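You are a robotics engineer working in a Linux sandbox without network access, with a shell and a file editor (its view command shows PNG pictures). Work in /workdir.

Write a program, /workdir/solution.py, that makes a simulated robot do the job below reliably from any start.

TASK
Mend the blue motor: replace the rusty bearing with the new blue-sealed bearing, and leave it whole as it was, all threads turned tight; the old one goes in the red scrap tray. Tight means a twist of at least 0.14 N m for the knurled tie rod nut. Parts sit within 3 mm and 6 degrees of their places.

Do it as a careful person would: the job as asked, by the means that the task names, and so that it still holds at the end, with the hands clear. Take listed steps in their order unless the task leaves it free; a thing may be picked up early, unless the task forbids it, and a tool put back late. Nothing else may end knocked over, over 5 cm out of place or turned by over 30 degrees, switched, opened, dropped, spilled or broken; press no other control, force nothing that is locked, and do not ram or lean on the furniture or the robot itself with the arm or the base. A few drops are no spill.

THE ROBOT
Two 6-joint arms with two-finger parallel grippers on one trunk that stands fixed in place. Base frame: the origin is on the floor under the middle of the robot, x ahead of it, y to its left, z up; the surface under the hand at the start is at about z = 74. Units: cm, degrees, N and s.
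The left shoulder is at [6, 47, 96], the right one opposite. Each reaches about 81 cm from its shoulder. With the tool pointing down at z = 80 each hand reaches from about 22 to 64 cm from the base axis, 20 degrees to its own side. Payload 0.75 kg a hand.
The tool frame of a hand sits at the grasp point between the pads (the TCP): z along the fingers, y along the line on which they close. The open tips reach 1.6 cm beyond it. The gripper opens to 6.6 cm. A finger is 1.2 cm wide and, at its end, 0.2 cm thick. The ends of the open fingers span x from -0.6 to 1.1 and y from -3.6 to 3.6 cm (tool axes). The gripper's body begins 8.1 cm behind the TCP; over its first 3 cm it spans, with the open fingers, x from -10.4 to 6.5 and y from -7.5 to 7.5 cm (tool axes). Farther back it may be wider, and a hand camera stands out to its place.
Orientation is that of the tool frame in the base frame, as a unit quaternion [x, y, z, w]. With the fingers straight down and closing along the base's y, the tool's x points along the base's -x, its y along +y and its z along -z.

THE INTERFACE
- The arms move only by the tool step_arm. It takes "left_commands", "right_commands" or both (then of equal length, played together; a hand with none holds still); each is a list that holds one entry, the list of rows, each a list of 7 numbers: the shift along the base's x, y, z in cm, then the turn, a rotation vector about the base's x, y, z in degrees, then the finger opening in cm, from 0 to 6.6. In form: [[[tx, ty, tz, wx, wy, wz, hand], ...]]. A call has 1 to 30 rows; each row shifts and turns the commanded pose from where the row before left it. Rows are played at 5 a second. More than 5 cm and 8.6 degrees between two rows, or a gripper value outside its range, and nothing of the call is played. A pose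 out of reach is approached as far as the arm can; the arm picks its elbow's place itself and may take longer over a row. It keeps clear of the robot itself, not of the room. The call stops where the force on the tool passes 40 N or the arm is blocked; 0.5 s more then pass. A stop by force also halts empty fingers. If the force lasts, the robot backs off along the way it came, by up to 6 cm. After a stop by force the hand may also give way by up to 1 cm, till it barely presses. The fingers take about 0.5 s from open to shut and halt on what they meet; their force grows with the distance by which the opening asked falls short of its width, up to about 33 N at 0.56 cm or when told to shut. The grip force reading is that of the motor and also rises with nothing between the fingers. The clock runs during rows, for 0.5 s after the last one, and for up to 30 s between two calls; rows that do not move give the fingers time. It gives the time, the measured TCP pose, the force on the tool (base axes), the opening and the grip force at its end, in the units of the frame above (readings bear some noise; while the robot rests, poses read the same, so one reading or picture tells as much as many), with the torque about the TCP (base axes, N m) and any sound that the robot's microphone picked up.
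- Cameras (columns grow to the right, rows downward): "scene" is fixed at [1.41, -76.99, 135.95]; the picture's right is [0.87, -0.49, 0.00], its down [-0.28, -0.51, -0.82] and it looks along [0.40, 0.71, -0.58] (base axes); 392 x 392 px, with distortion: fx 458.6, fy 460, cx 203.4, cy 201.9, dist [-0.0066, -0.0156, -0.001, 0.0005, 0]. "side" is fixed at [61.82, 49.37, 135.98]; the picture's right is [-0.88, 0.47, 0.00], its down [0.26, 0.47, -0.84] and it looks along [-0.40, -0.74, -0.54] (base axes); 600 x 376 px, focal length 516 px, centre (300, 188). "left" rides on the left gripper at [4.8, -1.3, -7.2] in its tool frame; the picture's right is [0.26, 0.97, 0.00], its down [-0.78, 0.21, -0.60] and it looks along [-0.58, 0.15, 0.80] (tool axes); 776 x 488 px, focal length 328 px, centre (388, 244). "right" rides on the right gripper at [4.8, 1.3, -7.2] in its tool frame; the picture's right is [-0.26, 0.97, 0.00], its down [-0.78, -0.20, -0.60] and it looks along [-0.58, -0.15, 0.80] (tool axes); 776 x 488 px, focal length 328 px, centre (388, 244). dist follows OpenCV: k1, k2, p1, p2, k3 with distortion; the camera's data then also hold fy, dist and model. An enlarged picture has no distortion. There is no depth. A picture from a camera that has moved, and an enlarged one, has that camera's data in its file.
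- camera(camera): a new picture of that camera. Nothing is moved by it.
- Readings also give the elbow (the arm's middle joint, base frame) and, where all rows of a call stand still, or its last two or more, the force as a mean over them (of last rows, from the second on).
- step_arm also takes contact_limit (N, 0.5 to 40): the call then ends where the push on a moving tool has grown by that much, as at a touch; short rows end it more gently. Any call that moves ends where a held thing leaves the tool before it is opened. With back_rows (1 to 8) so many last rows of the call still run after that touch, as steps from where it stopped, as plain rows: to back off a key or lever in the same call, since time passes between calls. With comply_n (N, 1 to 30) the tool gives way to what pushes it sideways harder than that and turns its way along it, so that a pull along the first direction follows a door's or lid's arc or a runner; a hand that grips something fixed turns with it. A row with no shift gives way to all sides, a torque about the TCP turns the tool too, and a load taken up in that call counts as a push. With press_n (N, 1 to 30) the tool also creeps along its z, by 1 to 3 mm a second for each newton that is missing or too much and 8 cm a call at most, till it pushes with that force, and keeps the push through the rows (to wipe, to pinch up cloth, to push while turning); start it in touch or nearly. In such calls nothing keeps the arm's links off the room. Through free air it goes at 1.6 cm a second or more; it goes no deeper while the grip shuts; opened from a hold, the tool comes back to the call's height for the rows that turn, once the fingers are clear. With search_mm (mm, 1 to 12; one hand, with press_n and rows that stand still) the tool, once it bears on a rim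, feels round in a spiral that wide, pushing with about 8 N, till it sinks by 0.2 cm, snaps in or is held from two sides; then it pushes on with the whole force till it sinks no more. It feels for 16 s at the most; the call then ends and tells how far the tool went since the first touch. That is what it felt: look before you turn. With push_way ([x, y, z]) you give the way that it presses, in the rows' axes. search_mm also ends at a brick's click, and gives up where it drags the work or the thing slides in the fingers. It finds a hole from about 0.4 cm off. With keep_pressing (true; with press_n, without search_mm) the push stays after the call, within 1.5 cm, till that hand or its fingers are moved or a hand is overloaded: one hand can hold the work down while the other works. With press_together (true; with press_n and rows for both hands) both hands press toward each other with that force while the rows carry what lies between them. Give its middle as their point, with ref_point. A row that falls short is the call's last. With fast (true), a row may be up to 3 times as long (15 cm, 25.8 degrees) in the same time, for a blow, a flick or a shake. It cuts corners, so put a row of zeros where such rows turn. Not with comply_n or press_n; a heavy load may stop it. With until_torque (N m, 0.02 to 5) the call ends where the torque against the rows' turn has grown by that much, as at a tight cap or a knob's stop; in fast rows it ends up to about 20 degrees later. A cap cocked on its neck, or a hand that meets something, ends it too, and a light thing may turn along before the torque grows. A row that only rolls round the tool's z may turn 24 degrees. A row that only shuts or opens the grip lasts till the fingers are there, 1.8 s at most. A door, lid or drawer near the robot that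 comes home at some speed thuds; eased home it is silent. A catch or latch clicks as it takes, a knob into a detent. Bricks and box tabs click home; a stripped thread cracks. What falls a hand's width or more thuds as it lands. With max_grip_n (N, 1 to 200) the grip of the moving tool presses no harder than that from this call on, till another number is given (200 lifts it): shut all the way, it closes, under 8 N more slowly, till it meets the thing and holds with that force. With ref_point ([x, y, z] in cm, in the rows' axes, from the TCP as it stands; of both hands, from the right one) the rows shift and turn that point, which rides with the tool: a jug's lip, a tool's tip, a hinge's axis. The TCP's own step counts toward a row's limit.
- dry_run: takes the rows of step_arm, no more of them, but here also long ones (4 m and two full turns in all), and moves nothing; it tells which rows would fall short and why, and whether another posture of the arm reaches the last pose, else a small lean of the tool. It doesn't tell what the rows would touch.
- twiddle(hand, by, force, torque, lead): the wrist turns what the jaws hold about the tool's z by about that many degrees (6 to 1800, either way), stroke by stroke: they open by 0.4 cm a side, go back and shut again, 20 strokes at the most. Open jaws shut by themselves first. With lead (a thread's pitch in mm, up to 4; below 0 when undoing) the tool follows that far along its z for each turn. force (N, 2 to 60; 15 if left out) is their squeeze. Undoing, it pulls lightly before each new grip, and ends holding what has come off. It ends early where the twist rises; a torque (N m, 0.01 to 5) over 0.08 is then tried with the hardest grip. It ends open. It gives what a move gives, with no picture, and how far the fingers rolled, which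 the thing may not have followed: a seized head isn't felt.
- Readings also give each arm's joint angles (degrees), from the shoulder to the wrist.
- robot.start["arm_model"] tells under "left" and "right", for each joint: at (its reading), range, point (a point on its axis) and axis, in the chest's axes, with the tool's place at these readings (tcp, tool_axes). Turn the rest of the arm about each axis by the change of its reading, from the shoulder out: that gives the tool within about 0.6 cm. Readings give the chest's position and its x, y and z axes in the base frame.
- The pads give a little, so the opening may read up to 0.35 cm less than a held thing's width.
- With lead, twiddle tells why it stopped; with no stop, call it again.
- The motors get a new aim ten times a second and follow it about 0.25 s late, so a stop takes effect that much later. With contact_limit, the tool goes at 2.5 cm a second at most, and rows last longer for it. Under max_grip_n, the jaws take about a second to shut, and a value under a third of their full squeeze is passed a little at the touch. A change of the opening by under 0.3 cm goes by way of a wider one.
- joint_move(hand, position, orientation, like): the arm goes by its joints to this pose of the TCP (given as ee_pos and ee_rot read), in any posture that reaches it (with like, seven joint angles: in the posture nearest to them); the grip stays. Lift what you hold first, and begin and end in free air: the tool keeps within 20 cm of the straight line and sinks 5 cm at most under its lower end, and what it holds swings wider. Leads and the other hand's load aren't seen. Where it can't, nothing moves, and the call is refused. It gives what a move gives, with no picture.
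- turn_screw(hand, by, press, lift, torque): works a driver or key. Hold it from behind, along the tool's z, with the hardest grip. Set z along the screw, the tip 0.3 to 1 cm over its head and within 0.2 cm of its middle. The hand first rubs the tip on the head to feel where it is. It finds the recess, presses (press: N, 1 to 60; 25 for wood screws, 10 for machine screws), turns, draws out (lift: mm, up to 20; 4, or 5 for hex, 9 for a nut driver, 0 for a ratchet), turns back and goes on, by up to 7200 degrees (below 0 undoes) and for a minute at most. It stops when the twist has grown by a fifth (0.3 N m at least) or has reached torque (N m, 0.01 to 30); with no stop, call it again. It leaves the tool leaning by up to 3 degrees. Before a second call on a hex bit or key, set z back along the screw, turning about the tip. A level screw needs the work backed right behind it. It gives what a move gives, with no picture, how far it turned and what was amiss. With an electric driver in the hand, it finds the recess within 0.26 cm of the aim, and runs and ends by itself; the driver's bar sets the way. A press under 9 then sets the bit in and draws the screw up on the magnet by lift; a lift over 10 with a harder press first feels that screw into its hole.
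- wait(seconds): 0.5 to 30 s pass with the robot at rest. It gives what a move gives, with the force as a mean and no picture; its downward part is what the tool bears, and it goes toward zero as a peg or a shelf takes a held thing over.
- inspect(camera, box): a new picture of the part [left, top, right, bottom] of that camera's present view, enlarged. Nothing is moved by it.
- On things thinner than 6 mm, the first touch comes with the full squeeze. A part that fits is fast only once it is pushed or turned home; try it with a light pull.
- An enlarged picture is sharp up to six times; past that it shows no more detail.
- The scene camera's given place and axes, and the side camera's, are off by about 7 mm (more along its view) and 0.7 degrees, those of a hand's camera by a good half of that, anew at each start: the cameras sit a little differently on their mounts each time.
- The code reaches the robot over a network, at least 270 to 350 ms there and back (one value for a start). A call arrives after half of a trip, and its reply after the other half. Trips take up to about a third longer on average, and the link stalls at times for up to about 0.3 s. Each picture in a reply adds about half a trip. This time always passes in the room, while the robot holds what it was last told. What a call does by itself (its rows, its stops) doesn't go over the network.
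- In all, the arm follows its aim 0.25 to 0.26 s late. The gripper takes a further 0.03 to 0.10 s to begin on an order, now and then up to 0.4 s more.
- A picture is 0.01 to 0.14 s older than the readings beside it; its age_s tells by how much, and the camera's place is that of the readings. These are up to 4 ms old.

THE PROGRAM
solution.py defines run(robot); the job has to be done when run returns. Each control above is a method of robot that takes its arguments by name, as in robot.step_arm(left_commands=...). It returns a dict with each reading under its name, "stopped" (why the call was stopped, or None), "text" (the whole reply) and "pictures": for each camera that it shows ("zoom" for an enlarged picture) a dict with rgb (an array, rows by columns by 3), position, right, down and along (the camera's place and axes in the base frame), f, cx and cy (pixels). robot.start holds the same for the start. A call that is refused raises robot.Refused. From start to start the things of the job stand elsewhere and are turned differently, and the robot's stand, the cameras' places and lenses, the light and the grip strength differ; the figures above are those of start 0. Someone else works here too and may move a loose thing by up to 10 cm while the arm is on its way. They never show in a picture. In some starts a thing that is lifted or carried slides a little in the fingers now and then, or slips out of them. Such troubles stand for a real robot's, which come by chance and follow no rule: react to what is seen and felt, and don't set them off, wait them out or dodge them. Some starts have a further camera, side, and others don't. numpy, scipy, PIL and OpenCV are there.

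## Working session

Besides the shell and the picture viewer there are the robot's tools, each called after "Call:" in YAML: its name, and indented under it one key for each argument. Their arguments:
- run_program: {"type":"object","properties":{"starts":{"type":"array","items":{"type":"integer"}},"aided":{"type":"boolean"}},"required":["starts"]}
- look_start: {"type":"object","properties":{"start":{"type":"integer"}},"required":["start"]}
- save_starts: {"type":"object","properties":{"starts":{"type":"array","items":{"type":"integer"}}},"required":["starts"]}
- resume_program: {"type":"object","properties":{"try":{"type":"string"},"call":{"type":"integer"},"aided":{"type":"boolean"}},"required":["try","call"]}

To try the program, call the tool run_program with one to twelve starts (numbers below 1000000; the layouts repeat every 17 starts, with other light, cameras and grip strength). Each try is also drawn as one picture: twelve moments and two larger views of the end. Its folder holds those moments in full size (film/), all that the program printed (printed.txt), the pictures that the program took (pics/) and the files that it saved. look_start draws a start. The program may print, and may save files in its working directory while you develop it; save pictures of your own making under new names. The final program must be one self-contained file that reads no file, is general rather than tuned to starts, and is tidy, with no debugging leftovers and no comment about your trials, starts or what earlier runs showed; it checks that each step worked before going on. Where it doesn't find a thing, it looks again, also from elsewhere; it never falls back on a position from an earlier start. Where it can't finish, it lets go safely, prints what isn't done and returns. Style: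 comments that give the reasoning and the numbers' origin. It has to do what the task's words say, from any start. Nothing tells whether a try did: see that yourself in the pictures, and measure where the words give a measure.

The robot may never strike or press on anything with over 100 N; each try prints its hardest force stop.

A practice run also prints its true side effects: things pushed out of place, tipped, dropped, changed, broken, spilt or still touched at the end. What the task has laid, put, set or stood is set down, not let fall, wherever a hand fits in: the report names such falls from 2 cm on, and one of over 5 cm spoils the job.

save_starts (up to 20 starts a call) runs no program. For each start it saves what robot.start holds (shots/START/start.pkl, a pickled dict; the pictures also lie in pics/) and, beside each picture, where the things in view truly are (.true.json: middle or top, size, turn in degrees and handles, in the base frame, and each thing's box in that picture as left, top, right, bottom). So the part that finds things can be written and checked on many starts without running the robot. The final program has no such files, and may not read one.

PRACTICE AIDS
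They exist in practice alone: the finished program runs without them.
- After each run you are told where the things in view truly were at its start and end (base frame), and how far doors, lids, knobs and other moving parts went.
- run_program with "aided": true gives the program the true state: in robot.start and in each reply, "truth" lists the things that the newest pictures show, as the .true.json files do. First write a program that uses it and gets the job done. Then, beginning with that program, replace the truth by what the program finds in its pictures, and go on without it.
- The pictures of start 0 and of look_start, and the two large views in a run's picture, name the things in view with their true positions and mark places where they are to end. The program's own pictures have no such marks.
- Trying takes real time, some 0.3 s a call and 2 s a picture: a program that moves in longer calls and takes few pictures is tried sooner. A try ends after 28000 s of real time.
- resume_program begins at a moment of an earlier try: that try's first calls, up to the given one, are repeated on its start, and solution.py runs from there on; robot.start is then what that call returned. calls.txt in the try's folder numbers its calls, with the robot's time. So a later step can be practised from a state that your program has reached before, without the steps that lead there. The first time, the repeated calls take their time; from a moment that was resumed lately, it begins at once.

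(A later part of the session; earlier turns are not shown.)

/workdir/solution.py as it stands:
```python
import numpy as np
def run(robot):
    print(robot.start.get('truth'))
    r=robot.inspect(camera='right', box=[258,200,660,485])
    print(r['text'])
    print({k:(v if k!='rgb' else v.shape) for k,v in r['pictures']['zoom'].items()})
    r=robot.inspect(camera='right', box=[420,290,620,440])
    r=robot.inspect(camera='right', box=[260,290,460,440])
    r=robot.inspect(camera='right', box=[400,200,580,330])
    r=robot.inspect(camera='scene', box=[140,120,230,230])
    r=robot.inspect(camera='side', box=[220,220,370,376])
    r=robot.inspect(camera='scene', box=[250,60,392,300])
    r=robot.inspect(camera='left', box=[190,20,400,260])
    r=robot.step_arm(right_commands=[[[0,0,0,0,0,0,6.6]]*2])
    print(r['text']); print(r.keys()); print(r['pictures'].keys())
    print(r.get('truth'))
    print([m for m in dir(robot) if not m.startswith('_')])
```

```bash
cd /workdir; ls -R runs | head -60; cat runs/002_start0/calls.txt; head -c 2500 runs/002_start0/printed.txt; python3 - <<'E'
import cv2, numpy as np, glob
fs=sorted(glob.glob('/workdir/runs/002_start0/pics/*zoom*.png'))
print(fs)
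ims=[cv2.imread(f) for f in fs]
print([i.shape for i in ims])
E
```

```text
runs:
002_start0

runs/002_start0:
calls.txt
film
film.png
pics
printed.txt
solution.py

runs/002_start0/film:
00_0s.png
01_0s.png
02_0s.png
03_6s.png
04_6s.png
05_6s.png
06_6s.png
07_6s.png
08_6s.png
09_6s.png
10_6s.png
11_6s.png

runs/002_start0/pics:
000_left.json
000_left.png
000_right.json
000_right.png
000_scene.json
000_scene.png
000_side.json
000_side.png
001_zoom.json
001_zoom.png
002_zoom.json
002_zoom.png
003_zoom.json
003_zoom.png
004_zoom.json
004_zoom.png
005_zoom.json
005_zoom.png
006_zoom.json
006_zoom.png
007_zoom.json
007_zoom.png
008_zoom.json
008_zoom.png
1 0.2 s inspect
2 0.8 s inspect
3 1.4 s inspect
4 1.9 s inspect
5 2.5 s inspect
6 3.1 s inspect
7 3.6 s inspect
8 4.2 s inspect
9 5.6 s step_arm
[{'name': 'blue-sealed bearing', 'centre': [46.6, -11.8, 74.5], 'size': [3.1, 3.1, 1.0], 'yaw': -38.0, 'tilt': 0, 'foot_top_z': [74.0, 75.0]}, {'name': 'end shield', 'centre': [37.0, 0.0, 85.0], 'size': [11.0, 11.0, 2.0], 'yaw': -90.0, 'tilt': 0, 'foot_top_z': [84.0, 86.0]}, {'name': 'cream fan', 'centre': [37.0, 0.0, 88.3], 'size': [9.4, 9.4, 2.7], 'yaw': -90.0, 'tilt': 0, 'foot_top_z': [86.9, 89.6]}, {'name': 'blue fan cowl', 'centre': [37.0, 0.0, 87.5], 'size': [12.3, 12.3, 7.8], 'yaw': -90.0, 'tilt': 0, 'foot_top_z': [83.6, 91.4]}, {'name': 'scrap', 'top': [32.5, -24.0, 74.4], 'size': [11.4, 9.4], 'yaw': 73.0}, {'name': 'red scrap tray', 'centre': [32.5, -24.0, 75.5], 'size': [12.0, 10.0, 3.0], 'yaw': 73.0, 'tilt': 0, 'foot_top_z': [74.0, 77.0]}, {'name': 'leaflet', 'centre': [64.3, -22.3, 87.3], 'size': [42.0, 19.3, 26.5], 'yaw': -95.0, 'tilt': 0, 'foot_top_z': [74.0, 100.5]}]
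1.71 times; it has an f, cx and cy of its own
{'position': array([ 31.24, -19.82, 113.67]), 'right': array([ 0.2515,  0.9677, -0.0143]), 'down': array([ 0.7833, -0.1949,  0.5904]), 'along': array([ 0.5686, -0.1597, -0.8069]), 'f': 562.4, 'cx': 266.4, 'cy': 75.3, 'age_s': 0.127, 'rgb': (488, 776, 3)}
clock: 5.6
left_ee_pos: [28.1, 6.66, 106.26]
left_ee_rot: [0.001, 1.0, 0.007, -0.003]
left_force: [-1.7, 2.7, -1.5]
left_mean force: [-1.31, 2.9, -1.96]
left_ft_torque: [-0.19, -0.02, -0.04]
left_gripper_width: 6.56
left_gripper_force: 0.1
left_joint angles: [61.3, 21.8, 0.0, 59.3, 0.0, 99.8, 61.1]
left_elbow: [13.86, 32.36, 121.62]
right_ee_pos: [36.01, -21.18, 106.29]
right_ee_rot: [-0.002, 1.0, -0.006, -0.006]
right_force: [1.4, 0.4, 0.4]
right_mean force: [0.85, 0.67, 0.58]
right_ft_torque: [0.06, 0.0, 0.01]
right_gripper_width: 6.59
right_gripper_force: 0.1
right_joint angles: [40.8, 7.8, 0.0, 79.7, 0.0, 93.6, 40.5]
right_elbow: [13.55, -40.47, 124.97]
right joints allow a turn about the tool's z of: [130.0, -210.0]
chest position: [-0.01, -0.01, 95.99]
chest axes: [[1.0, 0.0, 0.0], [0.0, 1.0, 0.0], [0.0, 0.0, 1.0]]
dict_keys(['stopped', 'text', 'clock', 'left_ee_pos', 'left_ee_rot', 'left_force', 'left_mean force', 'left_ft_torque', 'left_gripper_width', 'left_gripper_force', 'left_joint angles', 'left_elbow', 'right_ee_pos', 'right_ee_rot', 'right_force', 'right_mean force', 'right_ft_torque', 'right_gripper_width', 'right_gripper_force', 'right_joint angles', 'right_elbow', "right joints allow a turn about the tool's z of", 'chest position', 'chest axes', 'truth', 'pictures']['/workdir/runs/002_start0/pics/001_zoom.png', '/workdir/runs/002_start0/pics/002_zoom.png', '/workdir/runs/002_start0/pics/003_zoom.png', '/workdir/runs/002_start0/pics/004_zoom.png', '/workdir/runs/002_start0/pics/005_zoom.png',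 '/workdir/runs/002_start0/pics/006_zoom.png', '/workdir/runs/002_start0/pics/007_zoom.png', '/workdir/runs/002_start0/pics/008_zoom.png']
[(488, 776, 3), (488, 776, 3), (488, 776, 3), (488, 776, 3), (392, 392, 3), (376, 600, 3), (392, 392, 3), (488, 776, 3)]
```

```bash
cd /workdir; python3 - <<'E'
import cv2, numpy as np, glob
fs=sorted(glob.glob('/workdir/runs/002_start0/pics/*zoom*.png'))
ims=[cv2.imread(f) for f in fs]
r=[i[::-1,::-1] for i in ims[:4]]
cv2.imwrite('pics/leaf.png',np.vstack([np.hstack(r[:2]),np.hstack(r[2:])]))
def pad(i,h=488,w=776):
    o=np.zeros((h,w,3),np.uint8); o[:i.shape[0],:i.shape[1]]=i; return o
r=[pad(i) for i in ims[4:]]
cv2.imwrite('pics/mot.png',np.vstack([np.hstack(r[:2]),np.hstack(r[2:])]))
E
```

```text
(no output)
```

View /workdir/pics/leaf.png

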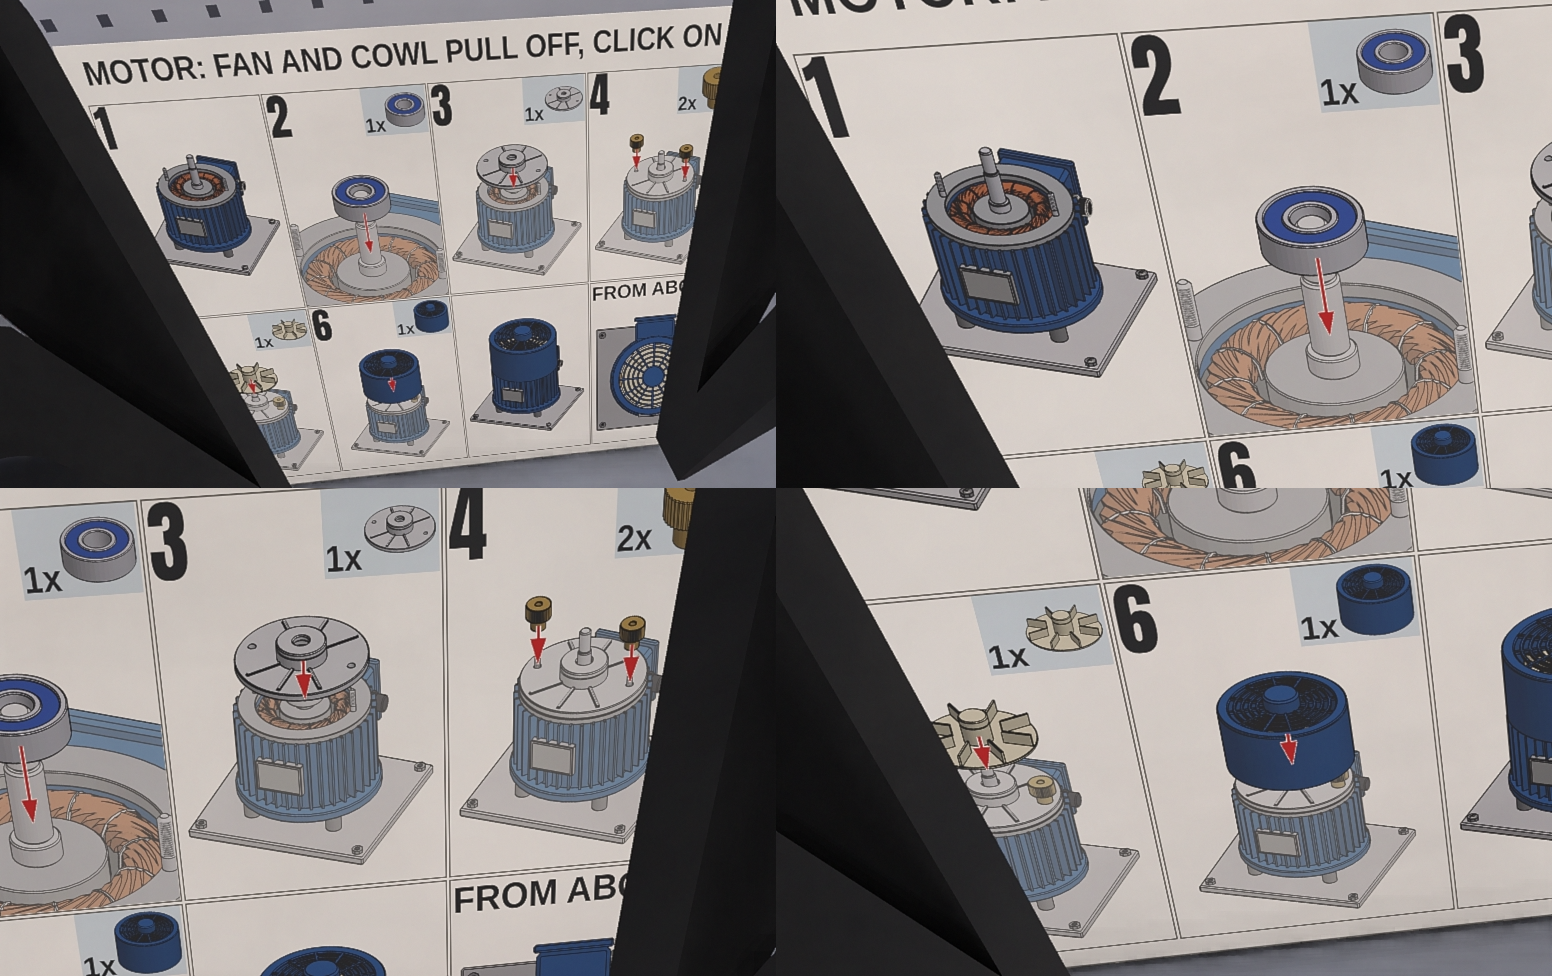

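View /workdir/pics/mot.png

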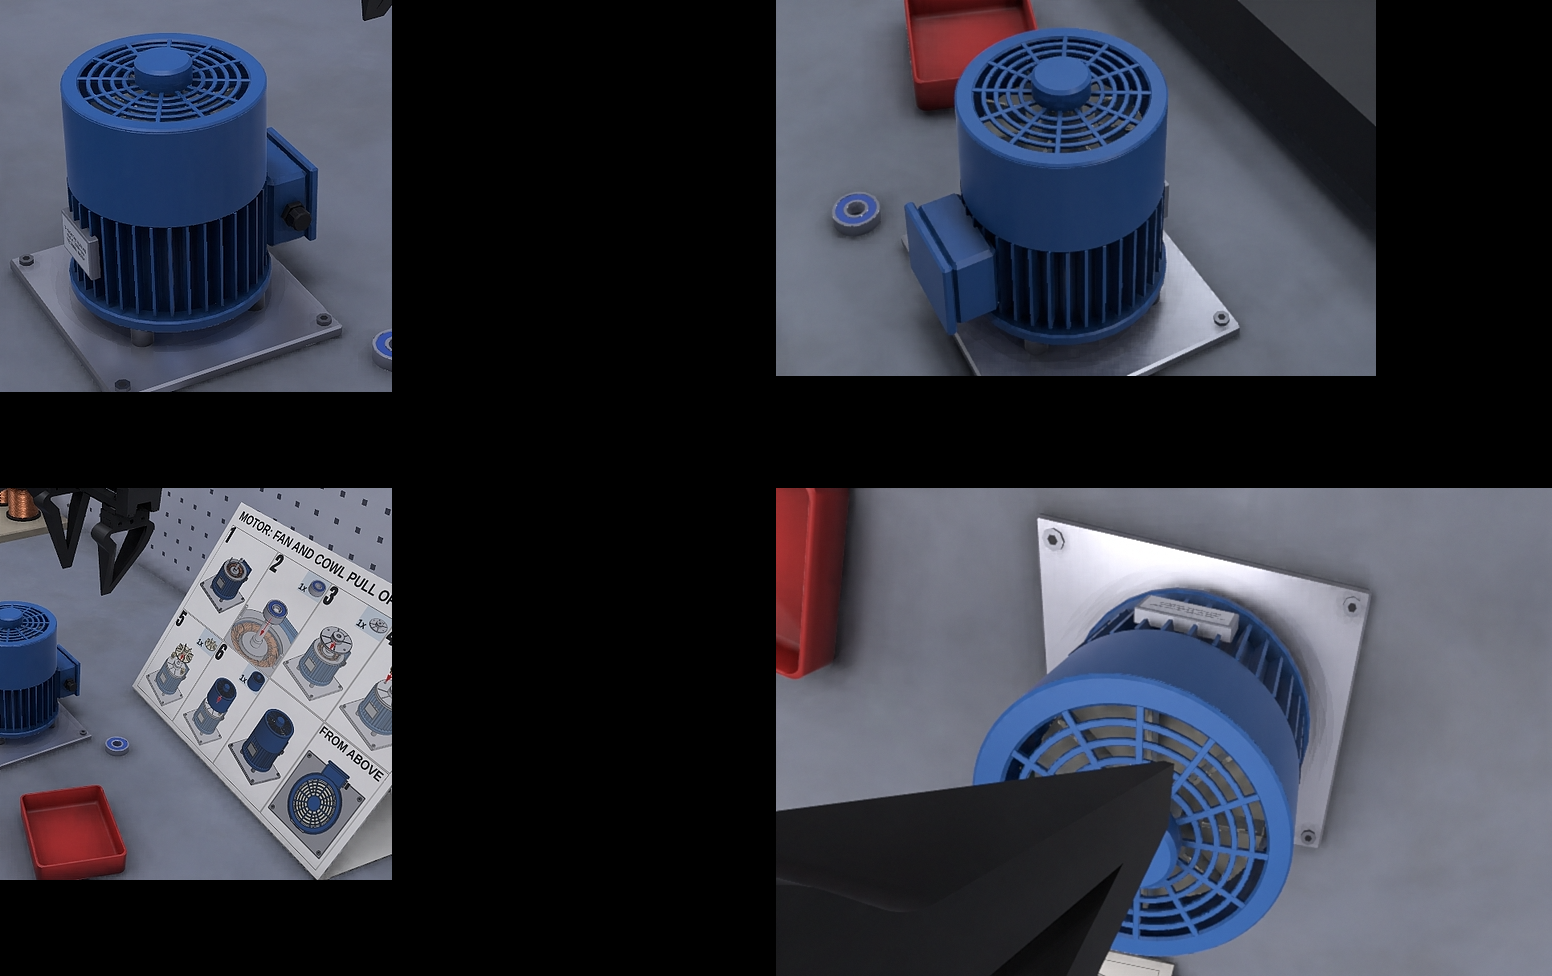

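```bash
cd /workdir; python3 - <<'E'
import pickle, json, glob, numpy as np
for s in range(17):
    d=pickle.load(open(f'shots/{s}/start.pkl','rb'))
    th={}
    for f in glob.glob(f'shots/{s}/pics/*.true.json'):
        for t in json.load(open(f))['things']:
            th[t['name']]=t
    am=d['arm_model']
    L=np.array(am['left']['point'][1][:2]);R=np.array(am['right']['point'][1][:2])
    p=np.array(am['left']['point'])
    m=np.array(th['blue fan cowl']['centre'][:2]);b=np.array(th['blue-sealed bearing']['centre'][:2]);t=np.array(th['red scrap tray']['centre'][:2])
    f=lambda q:'%.1f/%.1f'%(np.linalg.norm(q-L),np.linalg.norm(q-R))
    print(s,L,R,'m',m,f(m),'nut-',f(m-[0,4.5]),'b',b,f(b),'t',f(t), 'len %.2f %.2f %.2f'%(np.linalg.norm(p[3]-p[1]),np.linalg.norm(p[5]-p[3]),np.linalg.norm(p[5]-am['left']['tcp'])), [round(d['pictures'][c]['f'],1) for c in d['pictures']], d['pictures']['left']['rgb'].shape, 'dist' in d['pictures']['left'],'dist' in d['pictures']['right'], d['pictures']['scene']['position'])
E
mkdir -p dev; cat > dev/exp1.py <<'E'
import numpy as np, pickle
from scipy.spatial.transform import Rotation as Ro
DOWN=np.diag([-1.,1,-1])
def rz(a): return Ro.from_euler('z',a,degrees=True).as_matrix()
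LOG=[]
class Arm:
    def __init__(s,robot,side):
        s.r=robot;s.side=side;s.up(robot.start);s.cp=s.p.copy();s.cR=s.R.copy();s.w=6.6
    def up(s,r):
        s.last=r
        s.p=np.array(r[s.side+'_ee_pos'],float);s.R=Ro.from_quat(r[s.side+'_ee_rot']).as_matrix()
    def cmd(s,p,R,w=None,step=2.5,hold=1,**kw):
        if w is not None:s.w=w
        d=np.array(p)-s.cp;rv=Ro.from_matrix(R@s.cR.T).as_rotvec(degrees=True)
        n=int(max(1,np.ceil(np.linalg.norm(d)/step),np.ceil(np.linalg.norm(rv)/8)))
        rows=[[*(d/n),*(rv/n),s.w]]*n+[[0,0,0,0,0,0,s.w]]*hold
        r=s.r.step_arm(**{s.side+'_commands':[[list(map(float,x)) for x in rows]]},**kw)
        s.up(r);s.cp=np.array(p,float);s.cR=R
        e=Ro.from_matrix(s.R@R.T).as_rotvec(degrees=True)
        print('t%.1f'%r['clock'],'cmd',np.round(p,2),'err',np.round(s.p-p,2),np.round(e,1),'F',r[s.side+'_force'],r[s.side+'_ft_torque'],'w',r[s.side+'_gripper_width'],'q',r[s.side+'_joint angles'],r['stopped'])
        return r
    def pic(s):
        r=s.r.camera(camera=s.side)
        LOG.append(r)
def run(robot):
    a=Arm(robot,'left')
    print(robot.camera(camera='left')['text'])
    for p,yaw in [((33,15,104),0),((33,15,104),0),((33,15,100),0),((37,15,100),0),((37,15,96),0),((37,15,96),-45),((37,15,96),-90),((37,15,100),45),((37,15,100),90),((37,15,100),0),((37.2,15,100),0),((37.4,15,100),0),((37.6,15,100),0),((37.8,15,100),0),((38,15,100),0),((37.8,15,100),0),((37.6,15,100),0),((37.4,15,100),0),((37.2,15,100),0),((37,15,100),0),((42,10,100),0),((32,20,100),0),((42,20,100),0),((32,10,100),0)]:
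        r=a.cmd(p,rz(yaw)@DOWN)
        a.pic()
    print(r['text'])
    pickle.dump(LOG,open('log.pkl','wb'))
E
cp dev/exp1.py solution.py
```

```text
0 [ 6. 47.] [  6. -47.] m [37.  0.] 56.3/56.3 nut- 60.1/52.6 b [ 46.6 -11.8] 71.5/53.7 t 75.8/35.1 len 30.59 30.00 19.97 [458.6, 328.4, 328.4, 516.5] (488, 776, 3) False False [  1.41 -76.99 135.95]
1 [ 6. 47.] [  6. -47.] m [42. 15.] 48.2/71.7 nut- 51.3/67.8 b [41.8 -0.6] 59.6/58.6 t 67.4/44.6 len 30.59 30.00 19.97 [534.5, 328.4, 328.4, 329.9] (488, 776, 3) False False [  6.16  90.38 220.87]
2 [ 6. 47.] [  6. -47.] m [37. 15.] 44.6/69.3 nut- 47.9/65.3 b [38.3  0.1] 56.9/57.1 t 69.1/41.4 len 30.59 30.00 19.97 [534.5, 328.4, 328.4, 516.5] (488, 776, 3) False False [-58.42 -94.63 183.31]
3 [ 6. 47.] [  6. -47.] m [42.  0.] 59.2/59.2 nut- 62.8/55.7 b [28.6 -4.4] 56.1/48.2 t 73.0/36.8 len 30.59 30.00 19.97 [534.5, 328.4, 328.4, 516.5] (488, 776, 3) False False [   9.45 -126.23  158.5 ]
4 [ 6. 47.] [  6. -47.] m [47. 10.] 55.2/70.2 nut- 58.3/66.6 b [36.7 -2.2] 58.0/54.3 t 81.1/51.4 len 30.58 30.00 19.97 [534.5, 328.4, 328.4, 516.5] (488, 776, 3) False False [ 18.7  -72.97 189.22]
5 [ 6. 47.] [  6. -47.] m [37. 10.] 48.3/64.9 nut- 51.8/61.0 b [30.8 -3.1] 55.9/50.4 t 77.1/35.4 len 30.59 30.00 19.97 [398.1, 328.4, 328.4, 516.5] (488, 776, 3) False False [ 20.31 -71.77 139.17]
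6 [ 6. 47.] [  6. -47.] m [42. 10.] 51.6/67.4 nut- 54.9/63.7 b [ 34.1 -11.3] 64.7/45.4 t 79.6/41.2 len 30.58 30.01 19.98 [429.9, 328.4, 328.4, 516.5] (488, 776, 3) False False [ 14.49 -68.09 144.82]
7 [ 6. 47.] [  6. -47.] m [37. 10.] 48.3/64.9 nut- 51.8/61.0 b [44.3 -5.2] 64.7/56.7 t 76.6/41.8 len 30.59 30.00 19.97 [436.1, 328.4, 328.4, 516.5] (488, 776, 3) False False [ 21.   -75.88 135.18]
8 [ 6. 47.] [  6. -47.] m [37. 10.] 48.3/64.9 nut- 51.8/61.0 b [24.7  2.3] 48.5/52.7 t 64.8/44.9 len 30.58 30.01 19.97 [534.5, 328.4, 328.4, 516.5] (488, 776, 3) False False [-36.23 -86.69 159.09]
9 [ 6. 47.] [  6. -47.] m [47. 10.] 55.2/70.2 nut- 58.3/66.6 b [43.5 -6.8] 65.6/55.0 t 68.9/39.4 len 30.58 30.01 19.97 [457.9, 328.4, 328.4, 516.5] (488, 776, 3) False False [  9.92 -60.12 154.05]
10 [ 6. 47.] [  6. -47.] m [42.  5.] 55.3/63.2 nut- 58.8/59.6 b [29.2 12.2] 41.8/63.6 t 79.7/37.0 len 30.58 30.00 19.97 [534.5, 328.4, 328.4, 438.0] (488, 776, 3) False False [-64.07 -96.71 186.49]
11 [ 6. 47.] [  6. -47.] m [42. 10.] 51.6/67.4 nut- 54.9/63.7 b [25.2  0.1] 50.7/50.9 t 66.6/44.2 len 30.58 30.00 19.97 [398.3, 328.4, 328.4, 516.5] (488, 776, 3) False False [ 68.06  47.95 148.09]
12 [ 6. 47.] [  6. -47.] m [42.  5.] 55.3/63.2 nut- 58.8/59.6 b [57.5 11.8] 62.4/78.2 t 76.7/33.9 len 30.58 30.01 19.97 [401.0, 328.4, 328.4, 393.2] (488, 776, 3) False False [ 12.92  52.03 147.33]
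13 [ 6. 47.] [  6. -47.] m [42. 15.] 48.2/71.7 nut- 51.3/67.8 b [46.  2.] 60.2/63.3 t 64.3/48.5 len 30.58 30.00 19.97 [534.5, 328.4, 328.4, 516.5] (488, 776, 3) False False [-42.52  62.61 159.83]
14 [ 6. 47.] [  6. -47.] m [37. 15.] 44.6/69.3 nut- 47.9/65.3 b [24. 21.] 31.6/70.3 t 61.7/47.2 len 30.58 30.00 19.98 [412.3, 328.4, 328.4, 516.5] (488, 776, 3) False False [ 25.16 -61.72 160.66]
15 [ 6. 47.] [  6. -47.] m [37.  5.] 52.2/60.5 nut- 55.9/56.7 b [ 27.5 -11.4] 62.2/41.6 t 68.8/46.8 len 30.58 30.00 19.97 [412.5, 328.4, 328.4, 516.5] (488, 776, 3) False False [ 28.93 -86.97 148.34]
16 [ 6. 47.] [  6. -47.] m [47. 10.] 55.2/70.2 nut- 58.3/66.6 b [41. -4.] 61.9/55.4 t 72.8/46.5 len 30.59 30.00 19.97 [449.2, 328.4, 328.4, 516.5] (488, 776, 3) False False [ 22.77 -77.11 144.  ]
```

Call:
run_program:
  starts: [2]
  aided: true

```text
start 2: the program ran to its end; ended at 56 s after 49 calls; force stops 0; side effects: none; picture: runs/003_start2/film.png
truly, at the start (base frame, cm): blue-sealed bearing middle [38.3, 0.1, 74.5], turned 3.0 degrees; end shield middle [37.0, 15.0, 85.0], turned -90.0 degrees; knurled tie rod nut middle [37.0, 19.5, 85.6], turned -90.0 degrees; knurled tie rod nut middle [37.0, 10.5, 85.6], turned -90.0 degrees; cream fan middle [37.0, 15.0, 88.3], turned -90.0 degrees; blue fan cowl middle [37.0, 15.0, 87.5], turned -90.0 degrees; scrap top [33.8, -16.3, 74.4], turned -65.0 degrees; red scrap tray middle [33.8, -16.3, 75.5], turned -65.0 degrees
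truly, at the end (base frame, cm): blue-sealed bearing middle [38.3, 0.1, 74.5], turned 3.0 degrees; end shield middle [37.0, 15.0, 85.0], turned -90.0 degrees; cream fan middle [37.0, 15.0, 88.3], turned -90.0 degrees; blue fan cowl middle [37.0, 15.0, 87.5], turned -90.0 degrees; scrap top [33.8, -16.3, 74.4], turned -65.0 degrees; red scrap tray middle [33.8, -16.3, 75.5], turned -65.0 degrees

t34.5 cmd [ 37.8  15.  100. ] err [-0.39  0.13  0.01] [0. 0. 0.] F [-6.3, 5.7, -2.4] [-0.08, -0.06, 0.02] w 6.58 q [45.4, 17.9, 0.0, 77.3, 0.0, 84.9, 45.4] None
t36.3 cmd [ 38  15 100] err [-0.39  0.08  0.03] [0. 0. 0.] F [-6.1, 6.2, -2.8] [-0.13, -0.12, -0.01] w 6.58 q [45.3, 18.3, 0.0, 76.7, 0.0, 85.1, 45.2] None
t38.1 cmd [ 37.8  15.  100. ] err [-0.17  0.08  0.04] [0. 0. 0.] F [0.4, -0.9, 0.3] [0.0, 0.04, -0.03] w 6.58 q [45.3, 18.3, 0.0, 76.7, 0.0, 85.1, 45.2] None
t39.9 cmd [ 37.6  15.  100. ] err [0.01 0.09 0.  ] [0.1 0.1 0. ] F [3.3, -3.1, 2.5] [0.1, 0.13, 0.0] w 6.58 q [45.3, 18.3, 0.0, 76.7, 0.0, 85.1, 45.2] None
t41.7 cmd [ 37.4  15.  100. ] err [ 0.1   0.11 -0.15] [0.3 0.3 0. ] F [3.8, -4.8, 1.5] [0.12, 0.12, -0.03] w 6.58 q [45.4, 18.3, 0.0, 77.0, 0.0, 85.1, 45.3] None
t43.5 cmd [ 37.2  15.  100. ] err [ 0.07  0.07 -0.32] [0.3 0.5 0. ] F [6.2, -6.2, 0.4] [0.06, 0.06, -0.01] w 6.58 q [45.6, 18.3, 0.0, 77.4, 0.0, 84.9, 45.5] None
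t45.3 cmd [ 37  15 100] err [ 0.09  0.15 -0.61] [0.7 0.7 0. ] F [8.7, -7.3, 1.1] [0.13, 0.11, -0.02] w 6.58 q [45.7, 18.2, 0.0, 78.1, 0.0, 84.7, 45.6] None
t47.5 cmd [ 42  10 100] err [-0.08  0.18 -0.41] [0.1 0.1 0. ] F [-8.7, 9.3, -4.3] [-0.13, -0.09, 0.0] w 6.58 q [45.7, 33.5, 0.0, 53.0, 0.0, 93.7, 45.6] None
t50.3 cmd [ 32  20 100] err [ 0.13  0.08 -0.4 ] [0.5 0.3 0.1] F [5.7, -4.7, 1.8] [0.12, 0.1, -0.03] w 6.58 q [45.9, 4.5, 0.0, 96.7, 0.0, 79.4, 45.9] None
t52.7 cmd [ 42  20 100] err [-0.17  0.1   0.06] [0.  0.  0.1] F [-7.7, 5.0, -2.9] [-0.08, -0.15, 0.0] w 6.58 q [36.9, 18.0, 0.0, 77.1, 0.1, 85.0, 36.9] None
t55.6 cmd [ 32  10 100] err [-0.35  0.36 -0.37] [ 0.5  0.2 -0.2] F [-3.9, 6.1, -1.4] [0.04, 0.11, -0.03] w 6.58 q [55.0, 18.3, 0.0, 77.5, 0.0, 84.7, 54.8] None
clock: 55.6
left_ee_pos: [31.65, 10.36, 99.63]
left_ee_rot: [0.002, 1.0, 0.004, -0.002]
left_force: [-3.9, 6.1, -1.4]
left_ft_torque: [0.04, 0.11, -0.03]
left_gripper_width: 6.58
left_gripper_force: 0.0
left_joint angles: [55.0, 18.3, 0.0, 77.5, 0.0, 84.7, 54.8]
left_elbow: [14.45, 34.73, 122.79]
right_ee_pos: [28.51, -4.41, 106.26]
right_ee_rot: [-0.002, 1.0, -0.007, -0.005]
right_force: [-0.8, 0.3, -0.9]
right_ft_torque: [0.02, 0.0, -0.04]
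right_gripper_width: 6.59
right_gripper_force: 0.1
right_joint angles: [62.0, 27.8, 0.0, 49.8, 0.2, 103.5, 61.8]
right_elbow: [15.05, -30.13, 120.02]
left joints allow a turn about the tool's z of: [230.0, -120.0]
chest position: [-0.0, -0.01, 96.0]
chest axes: [[1.0, 0.0, 0.0], [0.0, 1.0, 0.0], [0.0, 0.0, 1.0]]
```

```bash
cd /workdir; ls runs/*start2; cat runs/*start2/printed.txt
```

```text
calls.txt
film
film.png
log.pkl
pics
printed.txt
solution.py
taken
t2.1 cmd [ 33  15 104] err [-0.08  0.23  0.46] [-0.3 -0.3 -0.1] F [-0.5, -0.6, 2.7] [0.16, 0.2, 0.02] w 6.58 q [49.7, 10.8, 0.0, 79.0, -0.1, 89.6, 49.6] None
t3.9 cmd [ 33  15 104] err [-0.08  0.23  0.41] [-0.3 -0.3 -0.1] F [0.8, 0.5, 3.2] [0.1, 0.15, -0.04] w 6.58 q [49.8, 10.9, 0.0, 79.1, -0.1, 89.6, 49.6] None
t5.9 cmd [ 33  15 100] err [-0.01  0.18  0.36] [-0.3 -0.3 -0.1] F [2.0, -0.1, 3.7] [0.14, 0.16, -0.02] w 6.58 q [49.7, 11.4, 0.0, 86.0, -0.1, 82.1, 49.6] None
t8.0 cmd [ 37  15 100] err [-0.33  0.16 -0.15] [0.1 0.  0. ] F [-6.6, 6.2, -3.6] [-0.16, -0.11, 0.03] w 6.58 q [46.1, 16.8, 0.0, 79.2, -0.1, 84.0, 46.1] None
t10.0 cmd [37 15 96] err [-0.15  0.1   0.47] [-0.3 -0.5 -0.1] F [0.6, -1.3, 2.5] [0.14, 0.15, 0.01] w 6.58 q [46.0, 17.8, 0.0, 84.3, -0.1, 77.4, 45.9] None
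t12.8 cmd [37 15 96] err [-0.33  0.2   0.01] [-0.1  0.9  0.1] F [-6.0, 4.7, -1.9] [-0.06, -0.22, 0.01] w 6.58 q [45.7, 18.4, 0.0, 84.3, 0.8, 78.0, 0.6] None
t15.6 cmd [37 15 96] err [-0.38  0.23  0.01] [0.3 1.6 0.2] F [-6.0, 5.5, -2.8] [-0.19, -0.08, 0.02] w 6.58 q [45.6, 18.8, 0.0, 83.7, 1.0, 78.8, -44.5] None
t20.6 cmd [ 37  15 100] err [-0.11  0.2  -0.85] [ 1.5  0.5 -0.4] F [0.4, -0.7, -2.7] [-0.05, -0.1, -0.04] w 6.58 q [46.1, 18.2, 0.0, 78.5, -0.6, 84.7, 90.8] None
t23.4 cmd [ 37  15 100] err [-0.15  0.26 -0.54] [ 1.9  0.5 -0.3] F [-0.7, 1.4, -3.2] [-0.07, -0.05, -0.02] w 6.58 q [46.2, 18.2, 0.0, 78.0, -0.9, 85.5, 136.0] None
t27.4 cmd [ 37  15 100] err [-0.2   0.06 -0.67] [0.7 0.7 0.1] F [4.1, -4.2, -0.3] [0.04, 0.08, 0.05] w 6.58 q [46.0, 18.0, 0.0, 78.6, 0.0, 84.5, 46.0] None
t29.2 cmd [ 37.2  15.  100. ] err [-0.39  0.06 -0.64] [0.7 0.7 0.1] F [-1.5, 2.0, -3.6] [-0.08, -0.05, 0.02] w 6.58 q [46.0, 17.9, 0.0, 78.5, 0.0, 84.5, 46.0] None
t31.0 cmd [ 37.4  15.  100. ] err [-0.43  0.06 -0.47] [0.5 0.3 0.1] F [-3.1, 3.4, -3.4] [-0.11, -0.1, -0.01] w 6.58 q [45.9, 17.9, 0.0, 78.2, 0.0, 84.5, 45.9] None
t32.8 cmd [ 37.6  15.  100. ] err [-0.37  0.12 -0.24] [0.2 0.2 0.1] F [-5.1, 4.2, -3.2] [-0.16, -0.16, 0.03] w 6.58 q [45.6, 17.9, 0.0, 77.8, 0.0, 84.6, 45.6] None
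t34.5 cmd [ 37.8  15.  100. ] err [-0.39  0.13  0.01] [0. 0. 0.] F [-6.3, 5.7, -2.4] [-0.08, -0.06, 0.02] w 6.58 q [45.4, 17.9, 0.0, 77.3, 0.0, 84.9, 45.4] None
t36.3 cmd [ 38  15 100] err [-0.39  0.08  0.03] [0. 0. 0.] F [-6.1, 6.2, -2.8] [-0.13, -0.12, -0.01] w 6.58 q [45.3, 18.3, 0.0, 76.7, 0.0, 85.1, 45.2] None
t38.1 cmd [ 37.8  15.  100. ] err [-0.17  0.08  0.04] [0. 0. 0.] F [0.4, -0.9, 0.3] [0.0, 0.04, -0.03] w 6.58 q [45.3, 18.3, 0.0, 76.7, 0.0, 85.1, 45.2] None
t39.9 cmd [ 37.6  15.  100. ] err [0.01 0.09 0.  ] [0.1 0.1 0. ] F [3.3, -3.1, 2.5] [0.1, 0.13, 0.0] w 6.58 q [45.3, 18.3, 0.0, 76.7, 0.0, 85.1, 45.2] None
t41.7 cmd [ 37.4  15.  100. ] err [ 0.1   0.11 -0.15] [0.3 0.3 0. ] F [3.8, -4.8, 1.5] [0.12, 0.12, -0.03] w 6.58 q [45.4, 18.3, 0.0, 77.0, 0.0, 85.1, 45.3] None
t43.5 cmd [ 37.2  15.  100. ] err [ 0.07  0.07 -0.32] [0.3 0.5 0. ] F [6.2, -6.2, 0.4] [0.06, 0.06, -0.01] w 6.58 q [45.6, 18.3, 0.0, 77.4, 0.0, 84.9, 45.5] None
t45.3 cmd [ 37  15 100] err [ 0.09  0.15 -0.61] [0.7 0.7 0. ] F [8.7, -7.3, 1.1] [0.13, 0.11, -0.02] w 6.58 q [45.7, 18.2, 0.0, 78.1, 0.0, 84.7, 45.6] None
t47.5 cmd [ 42  10 100] err [-0.08  0.18 -0.41] [0.1 0.1 0. ] F [-8.7, 9.3, -4.3] [-0.13, -0.09, 0.0] w 6.58 q [45.7, 33.5, 0.0, 53.0, 0.0, 93.7, 45.6] None
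t50.3 cmd [ 32  20 100] err [ 0.13  0.08 -0.4 ] [0.5 0.3 0.1] F [5.7, -4.7, 1.8] [0.12, 0.1, -0.03] w 6.58 q [45.9, 4.5, 0.0, 96.7, 0.0, 79.4, 45.9] None
t52.7 cmd [ 42  20 100] err [-0.17  0.1   0.06] [0.  0.  0.1] F [-7.7, 5.0, -2.9] [-0.08, -0.15, 0.0] w 6.58 q [36.9, 18.0, 0.0, 77.1, 0.1, 85.0, 36.9] None
t55.6 cmd [ 32  10 100] err [-0.35  0.36 -0.37] [ 0.5  0.2 -0.2] F [-3.9, 6.1, -1.4] [0.04, 0.11, -0.03] w 6.58 q [55.0, 18.3, 0.0, 77.5, 0.0, 84.7, 54.8] None
clock: 55.6
left_ee_pos: [31.65, 10.36, 99.63]
left_ee_rot: [0.002, 1.0, 0.004, -0.002]
left_force: [-3.9, 6.1, -1.4]
left_ft_torque: [0.04, 0.11, -0.03]
left_gripper_width: 6.58
left_gripper_force: 0.0
left_joint angles: [55.0, 18.3, 0.0, 77.5, 0.0, 84.7, 54.8]
left_elbow: [14.45, 34.73, 122.79]
right_ee_pos: [28.51, -4.41, 106.26]
right_ee_rot: [-0.002, 1.0, -0.007, -0.005]
right_force: [-0.8, 0.3, -0.9]
right_ft_torque: [0.02, 0.0, -0.04]
right_gripper_width: 6.59
right_gripper_force: 0.1
right_joint angles: [62.0, 27.8, 0.0, 49.8, 0.2, 103.5, 61.8]
right_elbow: [15.05, -30.13, 120.02]
left joints allow a turn about the tool's z of: [230.0, -120.0]
chest position: [-0.0, -0.01, 96.0]
chest axes: [[1.0, 0.0, 0.0], [0.0, 1.0, 0.0], [0.0, 0.0, 1.0]]
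```

```bash
cd /workdir; ls runs/003_start2/pics runs/003_start2/taken | head -20; cat > dev/mont.py <<'E'
import cv2, numpy as np, sys
def mont(ims,out,cols=2,scale=1.0,labels=None):
    ims=[cv2.imread(i) if isinstance(i,str) else i for i in ims]
    h=max(i.shape[0] for i in ims);w=max(i.shape[1] for i in ims)
    rows=(len(ims)+cols-1)//cols
    o=np.zeros((h*rows,w*cols,3),np.uint8)
    for k,i in enumerate(ims):
        y,x=k//cols*h,k%cols*w
        o[y:y+i.shape[0],x:x+i.shape[1]]=i
        if labels: cv2.putText(o,str(labels[k]),(x+4,y+int(16/scale)),0,0.5/scale,(0,255,255),max(1,int(1/scale)))
    if scale!=1:o=cv2.resize(o,None,fx=scale,fy=scale,interpolation=cv2.INTER_AREA)
    cv2.imwrite(out,o)
if __name__=='__main__':
    fs=sys.argv[4:]
    mont(fs,sys.argv[1],int(sys.argv[2]),float(sys.argv[3]),[f.split('/')[-1][:-4] for f in fs])
E
python3 dev/mont.py pics/m.png 2 1 runs/003_start2/pics/{002,005,006,008}_left.png
```

```text
runs/003_start2/pics:
000_left.json
000_left.png
000_right.json
000_right.png
000_scene.json
000_scene.png
000_side.json
000_side.png
001_left.json
001_left.png
003_left.json
003_left.png
005_left.json
005_left.png
008_left.json
008_left.png
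010_left.json
010_left.png
012_left.jsonls: cannot access 'runs/003_start2/taken': No such file or directory
[ WARN:0@0.015] global loadsave.cpp:275 findDecoder imread_('runs/003_start2/pics/002_left.png'): can't open/read file: check file path/integrity
[ WARN:0@0.034] global loadsave.cpp:275 findDecoder imread_('runs/003_start2/pics/006_left.png'): can't open/read file: check file path/integrity
Traceback (most recent call last):
  File "/workdir/dev/mont.py", line 15, in <module>
    mont(fs,sys.argv[1],int(sys.argv[2]),float(sys.argv[3]),[f.split('/')[-1][:-4] for f in fs])
    ~~~~^^^^^^^^^^^^^^^^^^^^^^^^^^^^^^^^^^^^^^^^^^^^^^^^^^^^^^^^^^^^^^^^^^^^^^^^^^^^^^^^^^^^^^^^
  File "/workdir/dev/mont.py", line 4, in mont
    h=max(i.shape[0] for i in ims);w=max(i.shape[1] for i in ims)
  File "/workdir/dev/mont.py", line 4, in <genexpr>
    h=max(i.shape[0] for i in ims);w=max(i.shape[1] for i in ims)
          ^^^^^^^
AttributeError: 'NoneType' object has no attribute 'shape'
```

View /workdir/pics/m.png

```text
The path /workdir/pics/m.png does not exist. Please provide a valid path.
```

```bash
cd /workdir; ls runs/003_start2/ runs/003_start2/pics/*.png | tr '\n' ' '; head -20 runs/003_start2/calls.txt; python3 -c "
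import pickle
L=pickle.load(open('runs/003_start2/log.pkl','rb'))
print(len(L)); r=L[3]; print(r.keys()); print(r['text'][:600]); print(r['truth'])
"
```

```text
runs/003_start2/pics/000_left.png runs/003_start2/pics/000_right.png runs/003_start2/pics/000_scene.png runs/003_start2/pics/000_side.png runs/003_start2/pics/001_left.png runs/003_start2/pics/003_left.png runs/003_start2/pics/005_left.png runs/003_start2/pics/008_left.png runs/003_start2/pics/010_left.png runs/003_start2/pics/012_left.png runs/003_start2/pics/015_left.png runs/003_start2/pics/017_left.png runs/003_start2/pics/020_left.png runs/003_start2/pics/022_left.png runs/003_start2/pics/025_left.png runs/003_start2/pics/027_left.png runs/003_start2/pics/029_left.png runs/003_start2/pics/032_left.png runs/003_start2/pics/034_left.png runs/003_start2/pics/036_left.png runs/003_start2/pics/039_left.png runs/003_start2/pics/041_left.png runs/003_start2/pics/043_left.png runs/003_start2/pics/046_left.png runs/003_start2/pics/048_left.png runs/003_start2/pics/050_left.png runs/003_start2/pics/053_left.png runs/003_start2/pics/055_left.png runs/003_start2/pics/058_left.png  runs/003_start2/: calls.txt film film.png log.pkl pics printed.txt solution.py 1 0.3 s camera
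2 2.1 s step_arm
3 2.5 s camera
4 3.9 s step_arm
5 4.3 s camera
6 5.9 s step_arm
7 6.3 s camera
8 8.0 s step_arm
9 8.3 s camera
10 10.0 s step_arm
11 10.3 s camera
12 12.8 s step_arm
13 13.1 s camera
14 15.6 s step_arm
15 15.9 s camera
16 20.6 s step_arm
17 20.9 s camera
18 23.4 s step_arm
19 23.7 s camera
20 27.4 s step_arm
24
dict_keys(['stopped', 'text', 'taken', 'truth', 'pictures'])
taken
[{'name': 'blue-sealed bearing', 'centre': [38.3, 0.1, 74.5], 'size': [3.1, 3.1, 1.0], 'yaw': 3.0, 'tilt': 0, 'foot_top_z': [74.0, 75.0]}, {'name': 'end shield', 'centre': [37.0, 15.0, 85.0], 'size': [11.0, 11.0, 2.0], 'yaw': -90.0, 'tilt': 0, 'foot_top_z': [84.0, 86.0]}, {'name': 'knurled tie rod nut', 'centre': [37.0, 19.5, 85.6], 'size': [2.1, 2.1, 2.1], 'yaw': -90.0, 'tilt': 0, 'foot_top_z': [84.6, 86.7]}, {'name': 'knurled tie rod nut', 'centre': [37.0, 10.5, 85.6], 'size': [2.1, 2.1, 2.1], 'yaw': -90.0, 'tilt': 0, 'foot_top_z': [84.6, 86.7]}, {'name': 'cream fan', 'centre': [37.0, 15.0, 88.3], 'size': [9.4, 9.4, 2.7], 'yaw': -90.0, 'tilt': 0, 'foot_top_z': [86.9, 89.6]}, {'name': 'blue fan cowl', 'centre': [37.0, 15.0, 87.5], 'size': [12.3, 12.3, 7.8], 'yaw': -90.0, 'tilt': 0, 'foot_top_z': [83.6, 91.4]}, {'name': 'scrap', 'top': [33.8, -16.3, 74.4], 'size': [11.4, 9.4], 'yaw': -65.0}, {'name': 'red scrap tray', 'centre': [33.8, -16.3, 75.5], 'size': [12.0, 10.0, 3.0], 'yaw': -65.0, 'tilt': 0, 'foot_top_z': [74.0, 77.0]}, {'name': 'leaflet', 'centre': [70.9, -8.0, 87.3], 'size': [42.0, 19.3, 26.5], 'yaw': -90.0, 'tilt': 0, 'foot_top_z': [74.0, 100.5]}]
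```

```bash
cd /workdir; python3 dev/mont.py pics/m.png 2 1 runs/003_start2/pics/{003,010,012,017}_left.png
```

```text
(no output)
```

View /workdir/pics/m.png

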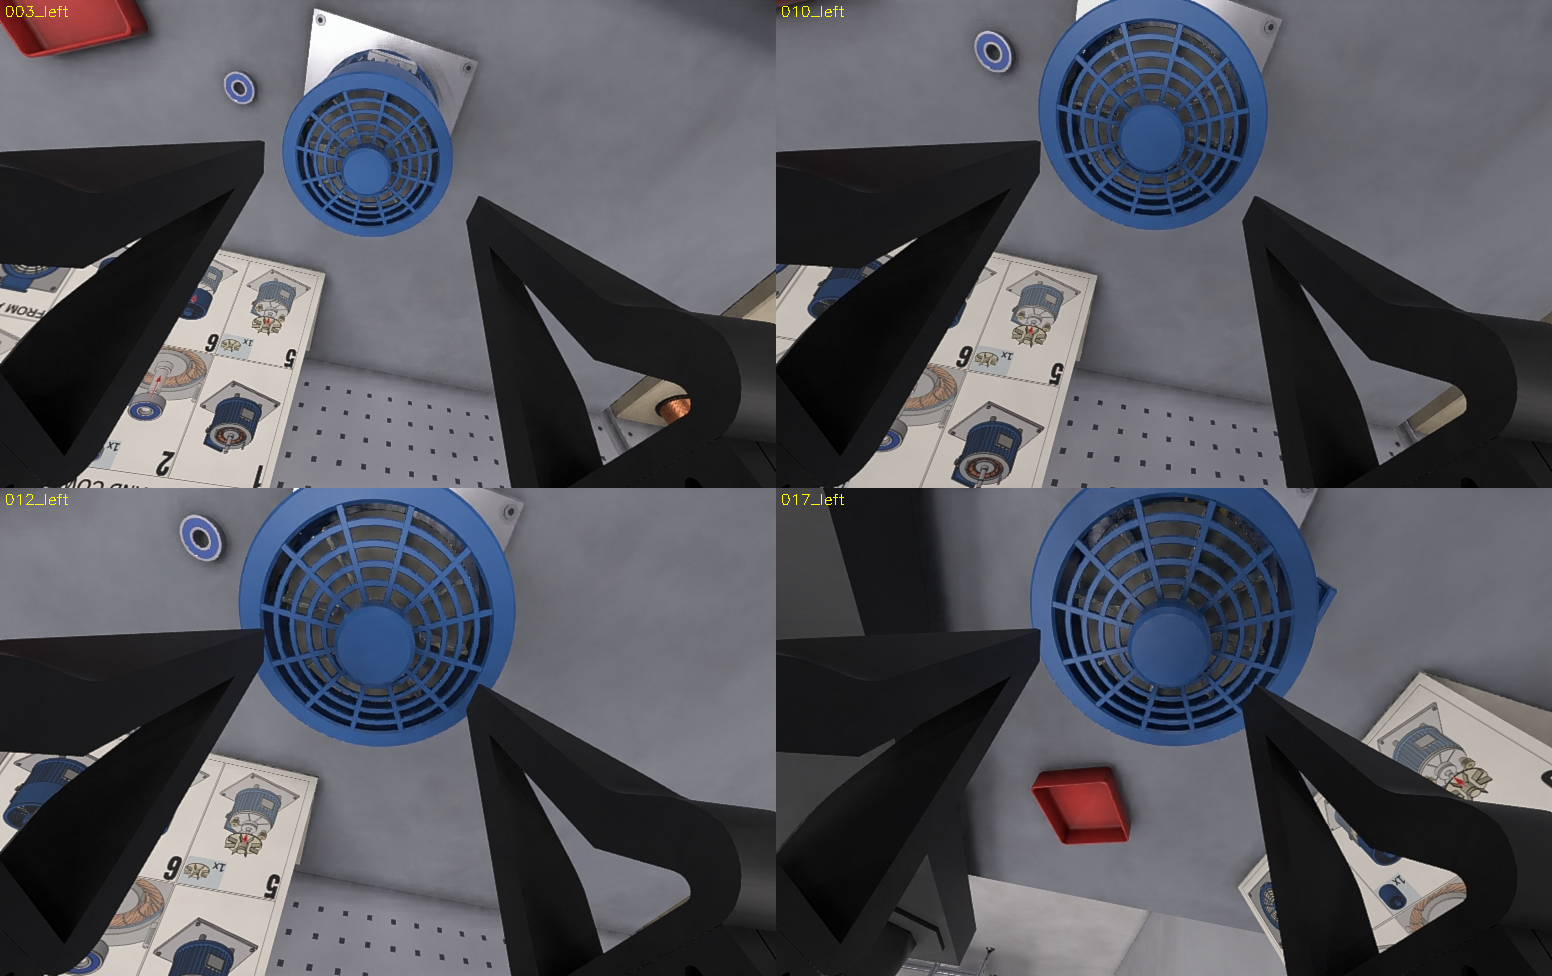

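```bash
cd /workdir; python3 - <<'E'
import cv2, numpy as np
im=cv2.imread('runs/003_start2/pics/010_left.png')
a=cv2.resize(im[0:240,250:510],None,fx=4,fy=4,interpolation=cv2.INTER_CUBIC)
b=cv2.resize(im[110:200,210:300],None,fx=5.33,fy=5.33,interpolation=cv2.INTER_CUBIC)
c=cv2.resize(im[170:260,440:530],None,fx=5.33,fy=5.33,interpolation=cv2.INTER_CUBIC)
g=lambda x:(255*(x/255.)**0.5).astype(np.uint8)
cv2.imwrite('pics/m.png',np.hstack([a,np.vstack([g(b),g(c)])]))
E
```

```text
(no output)
```

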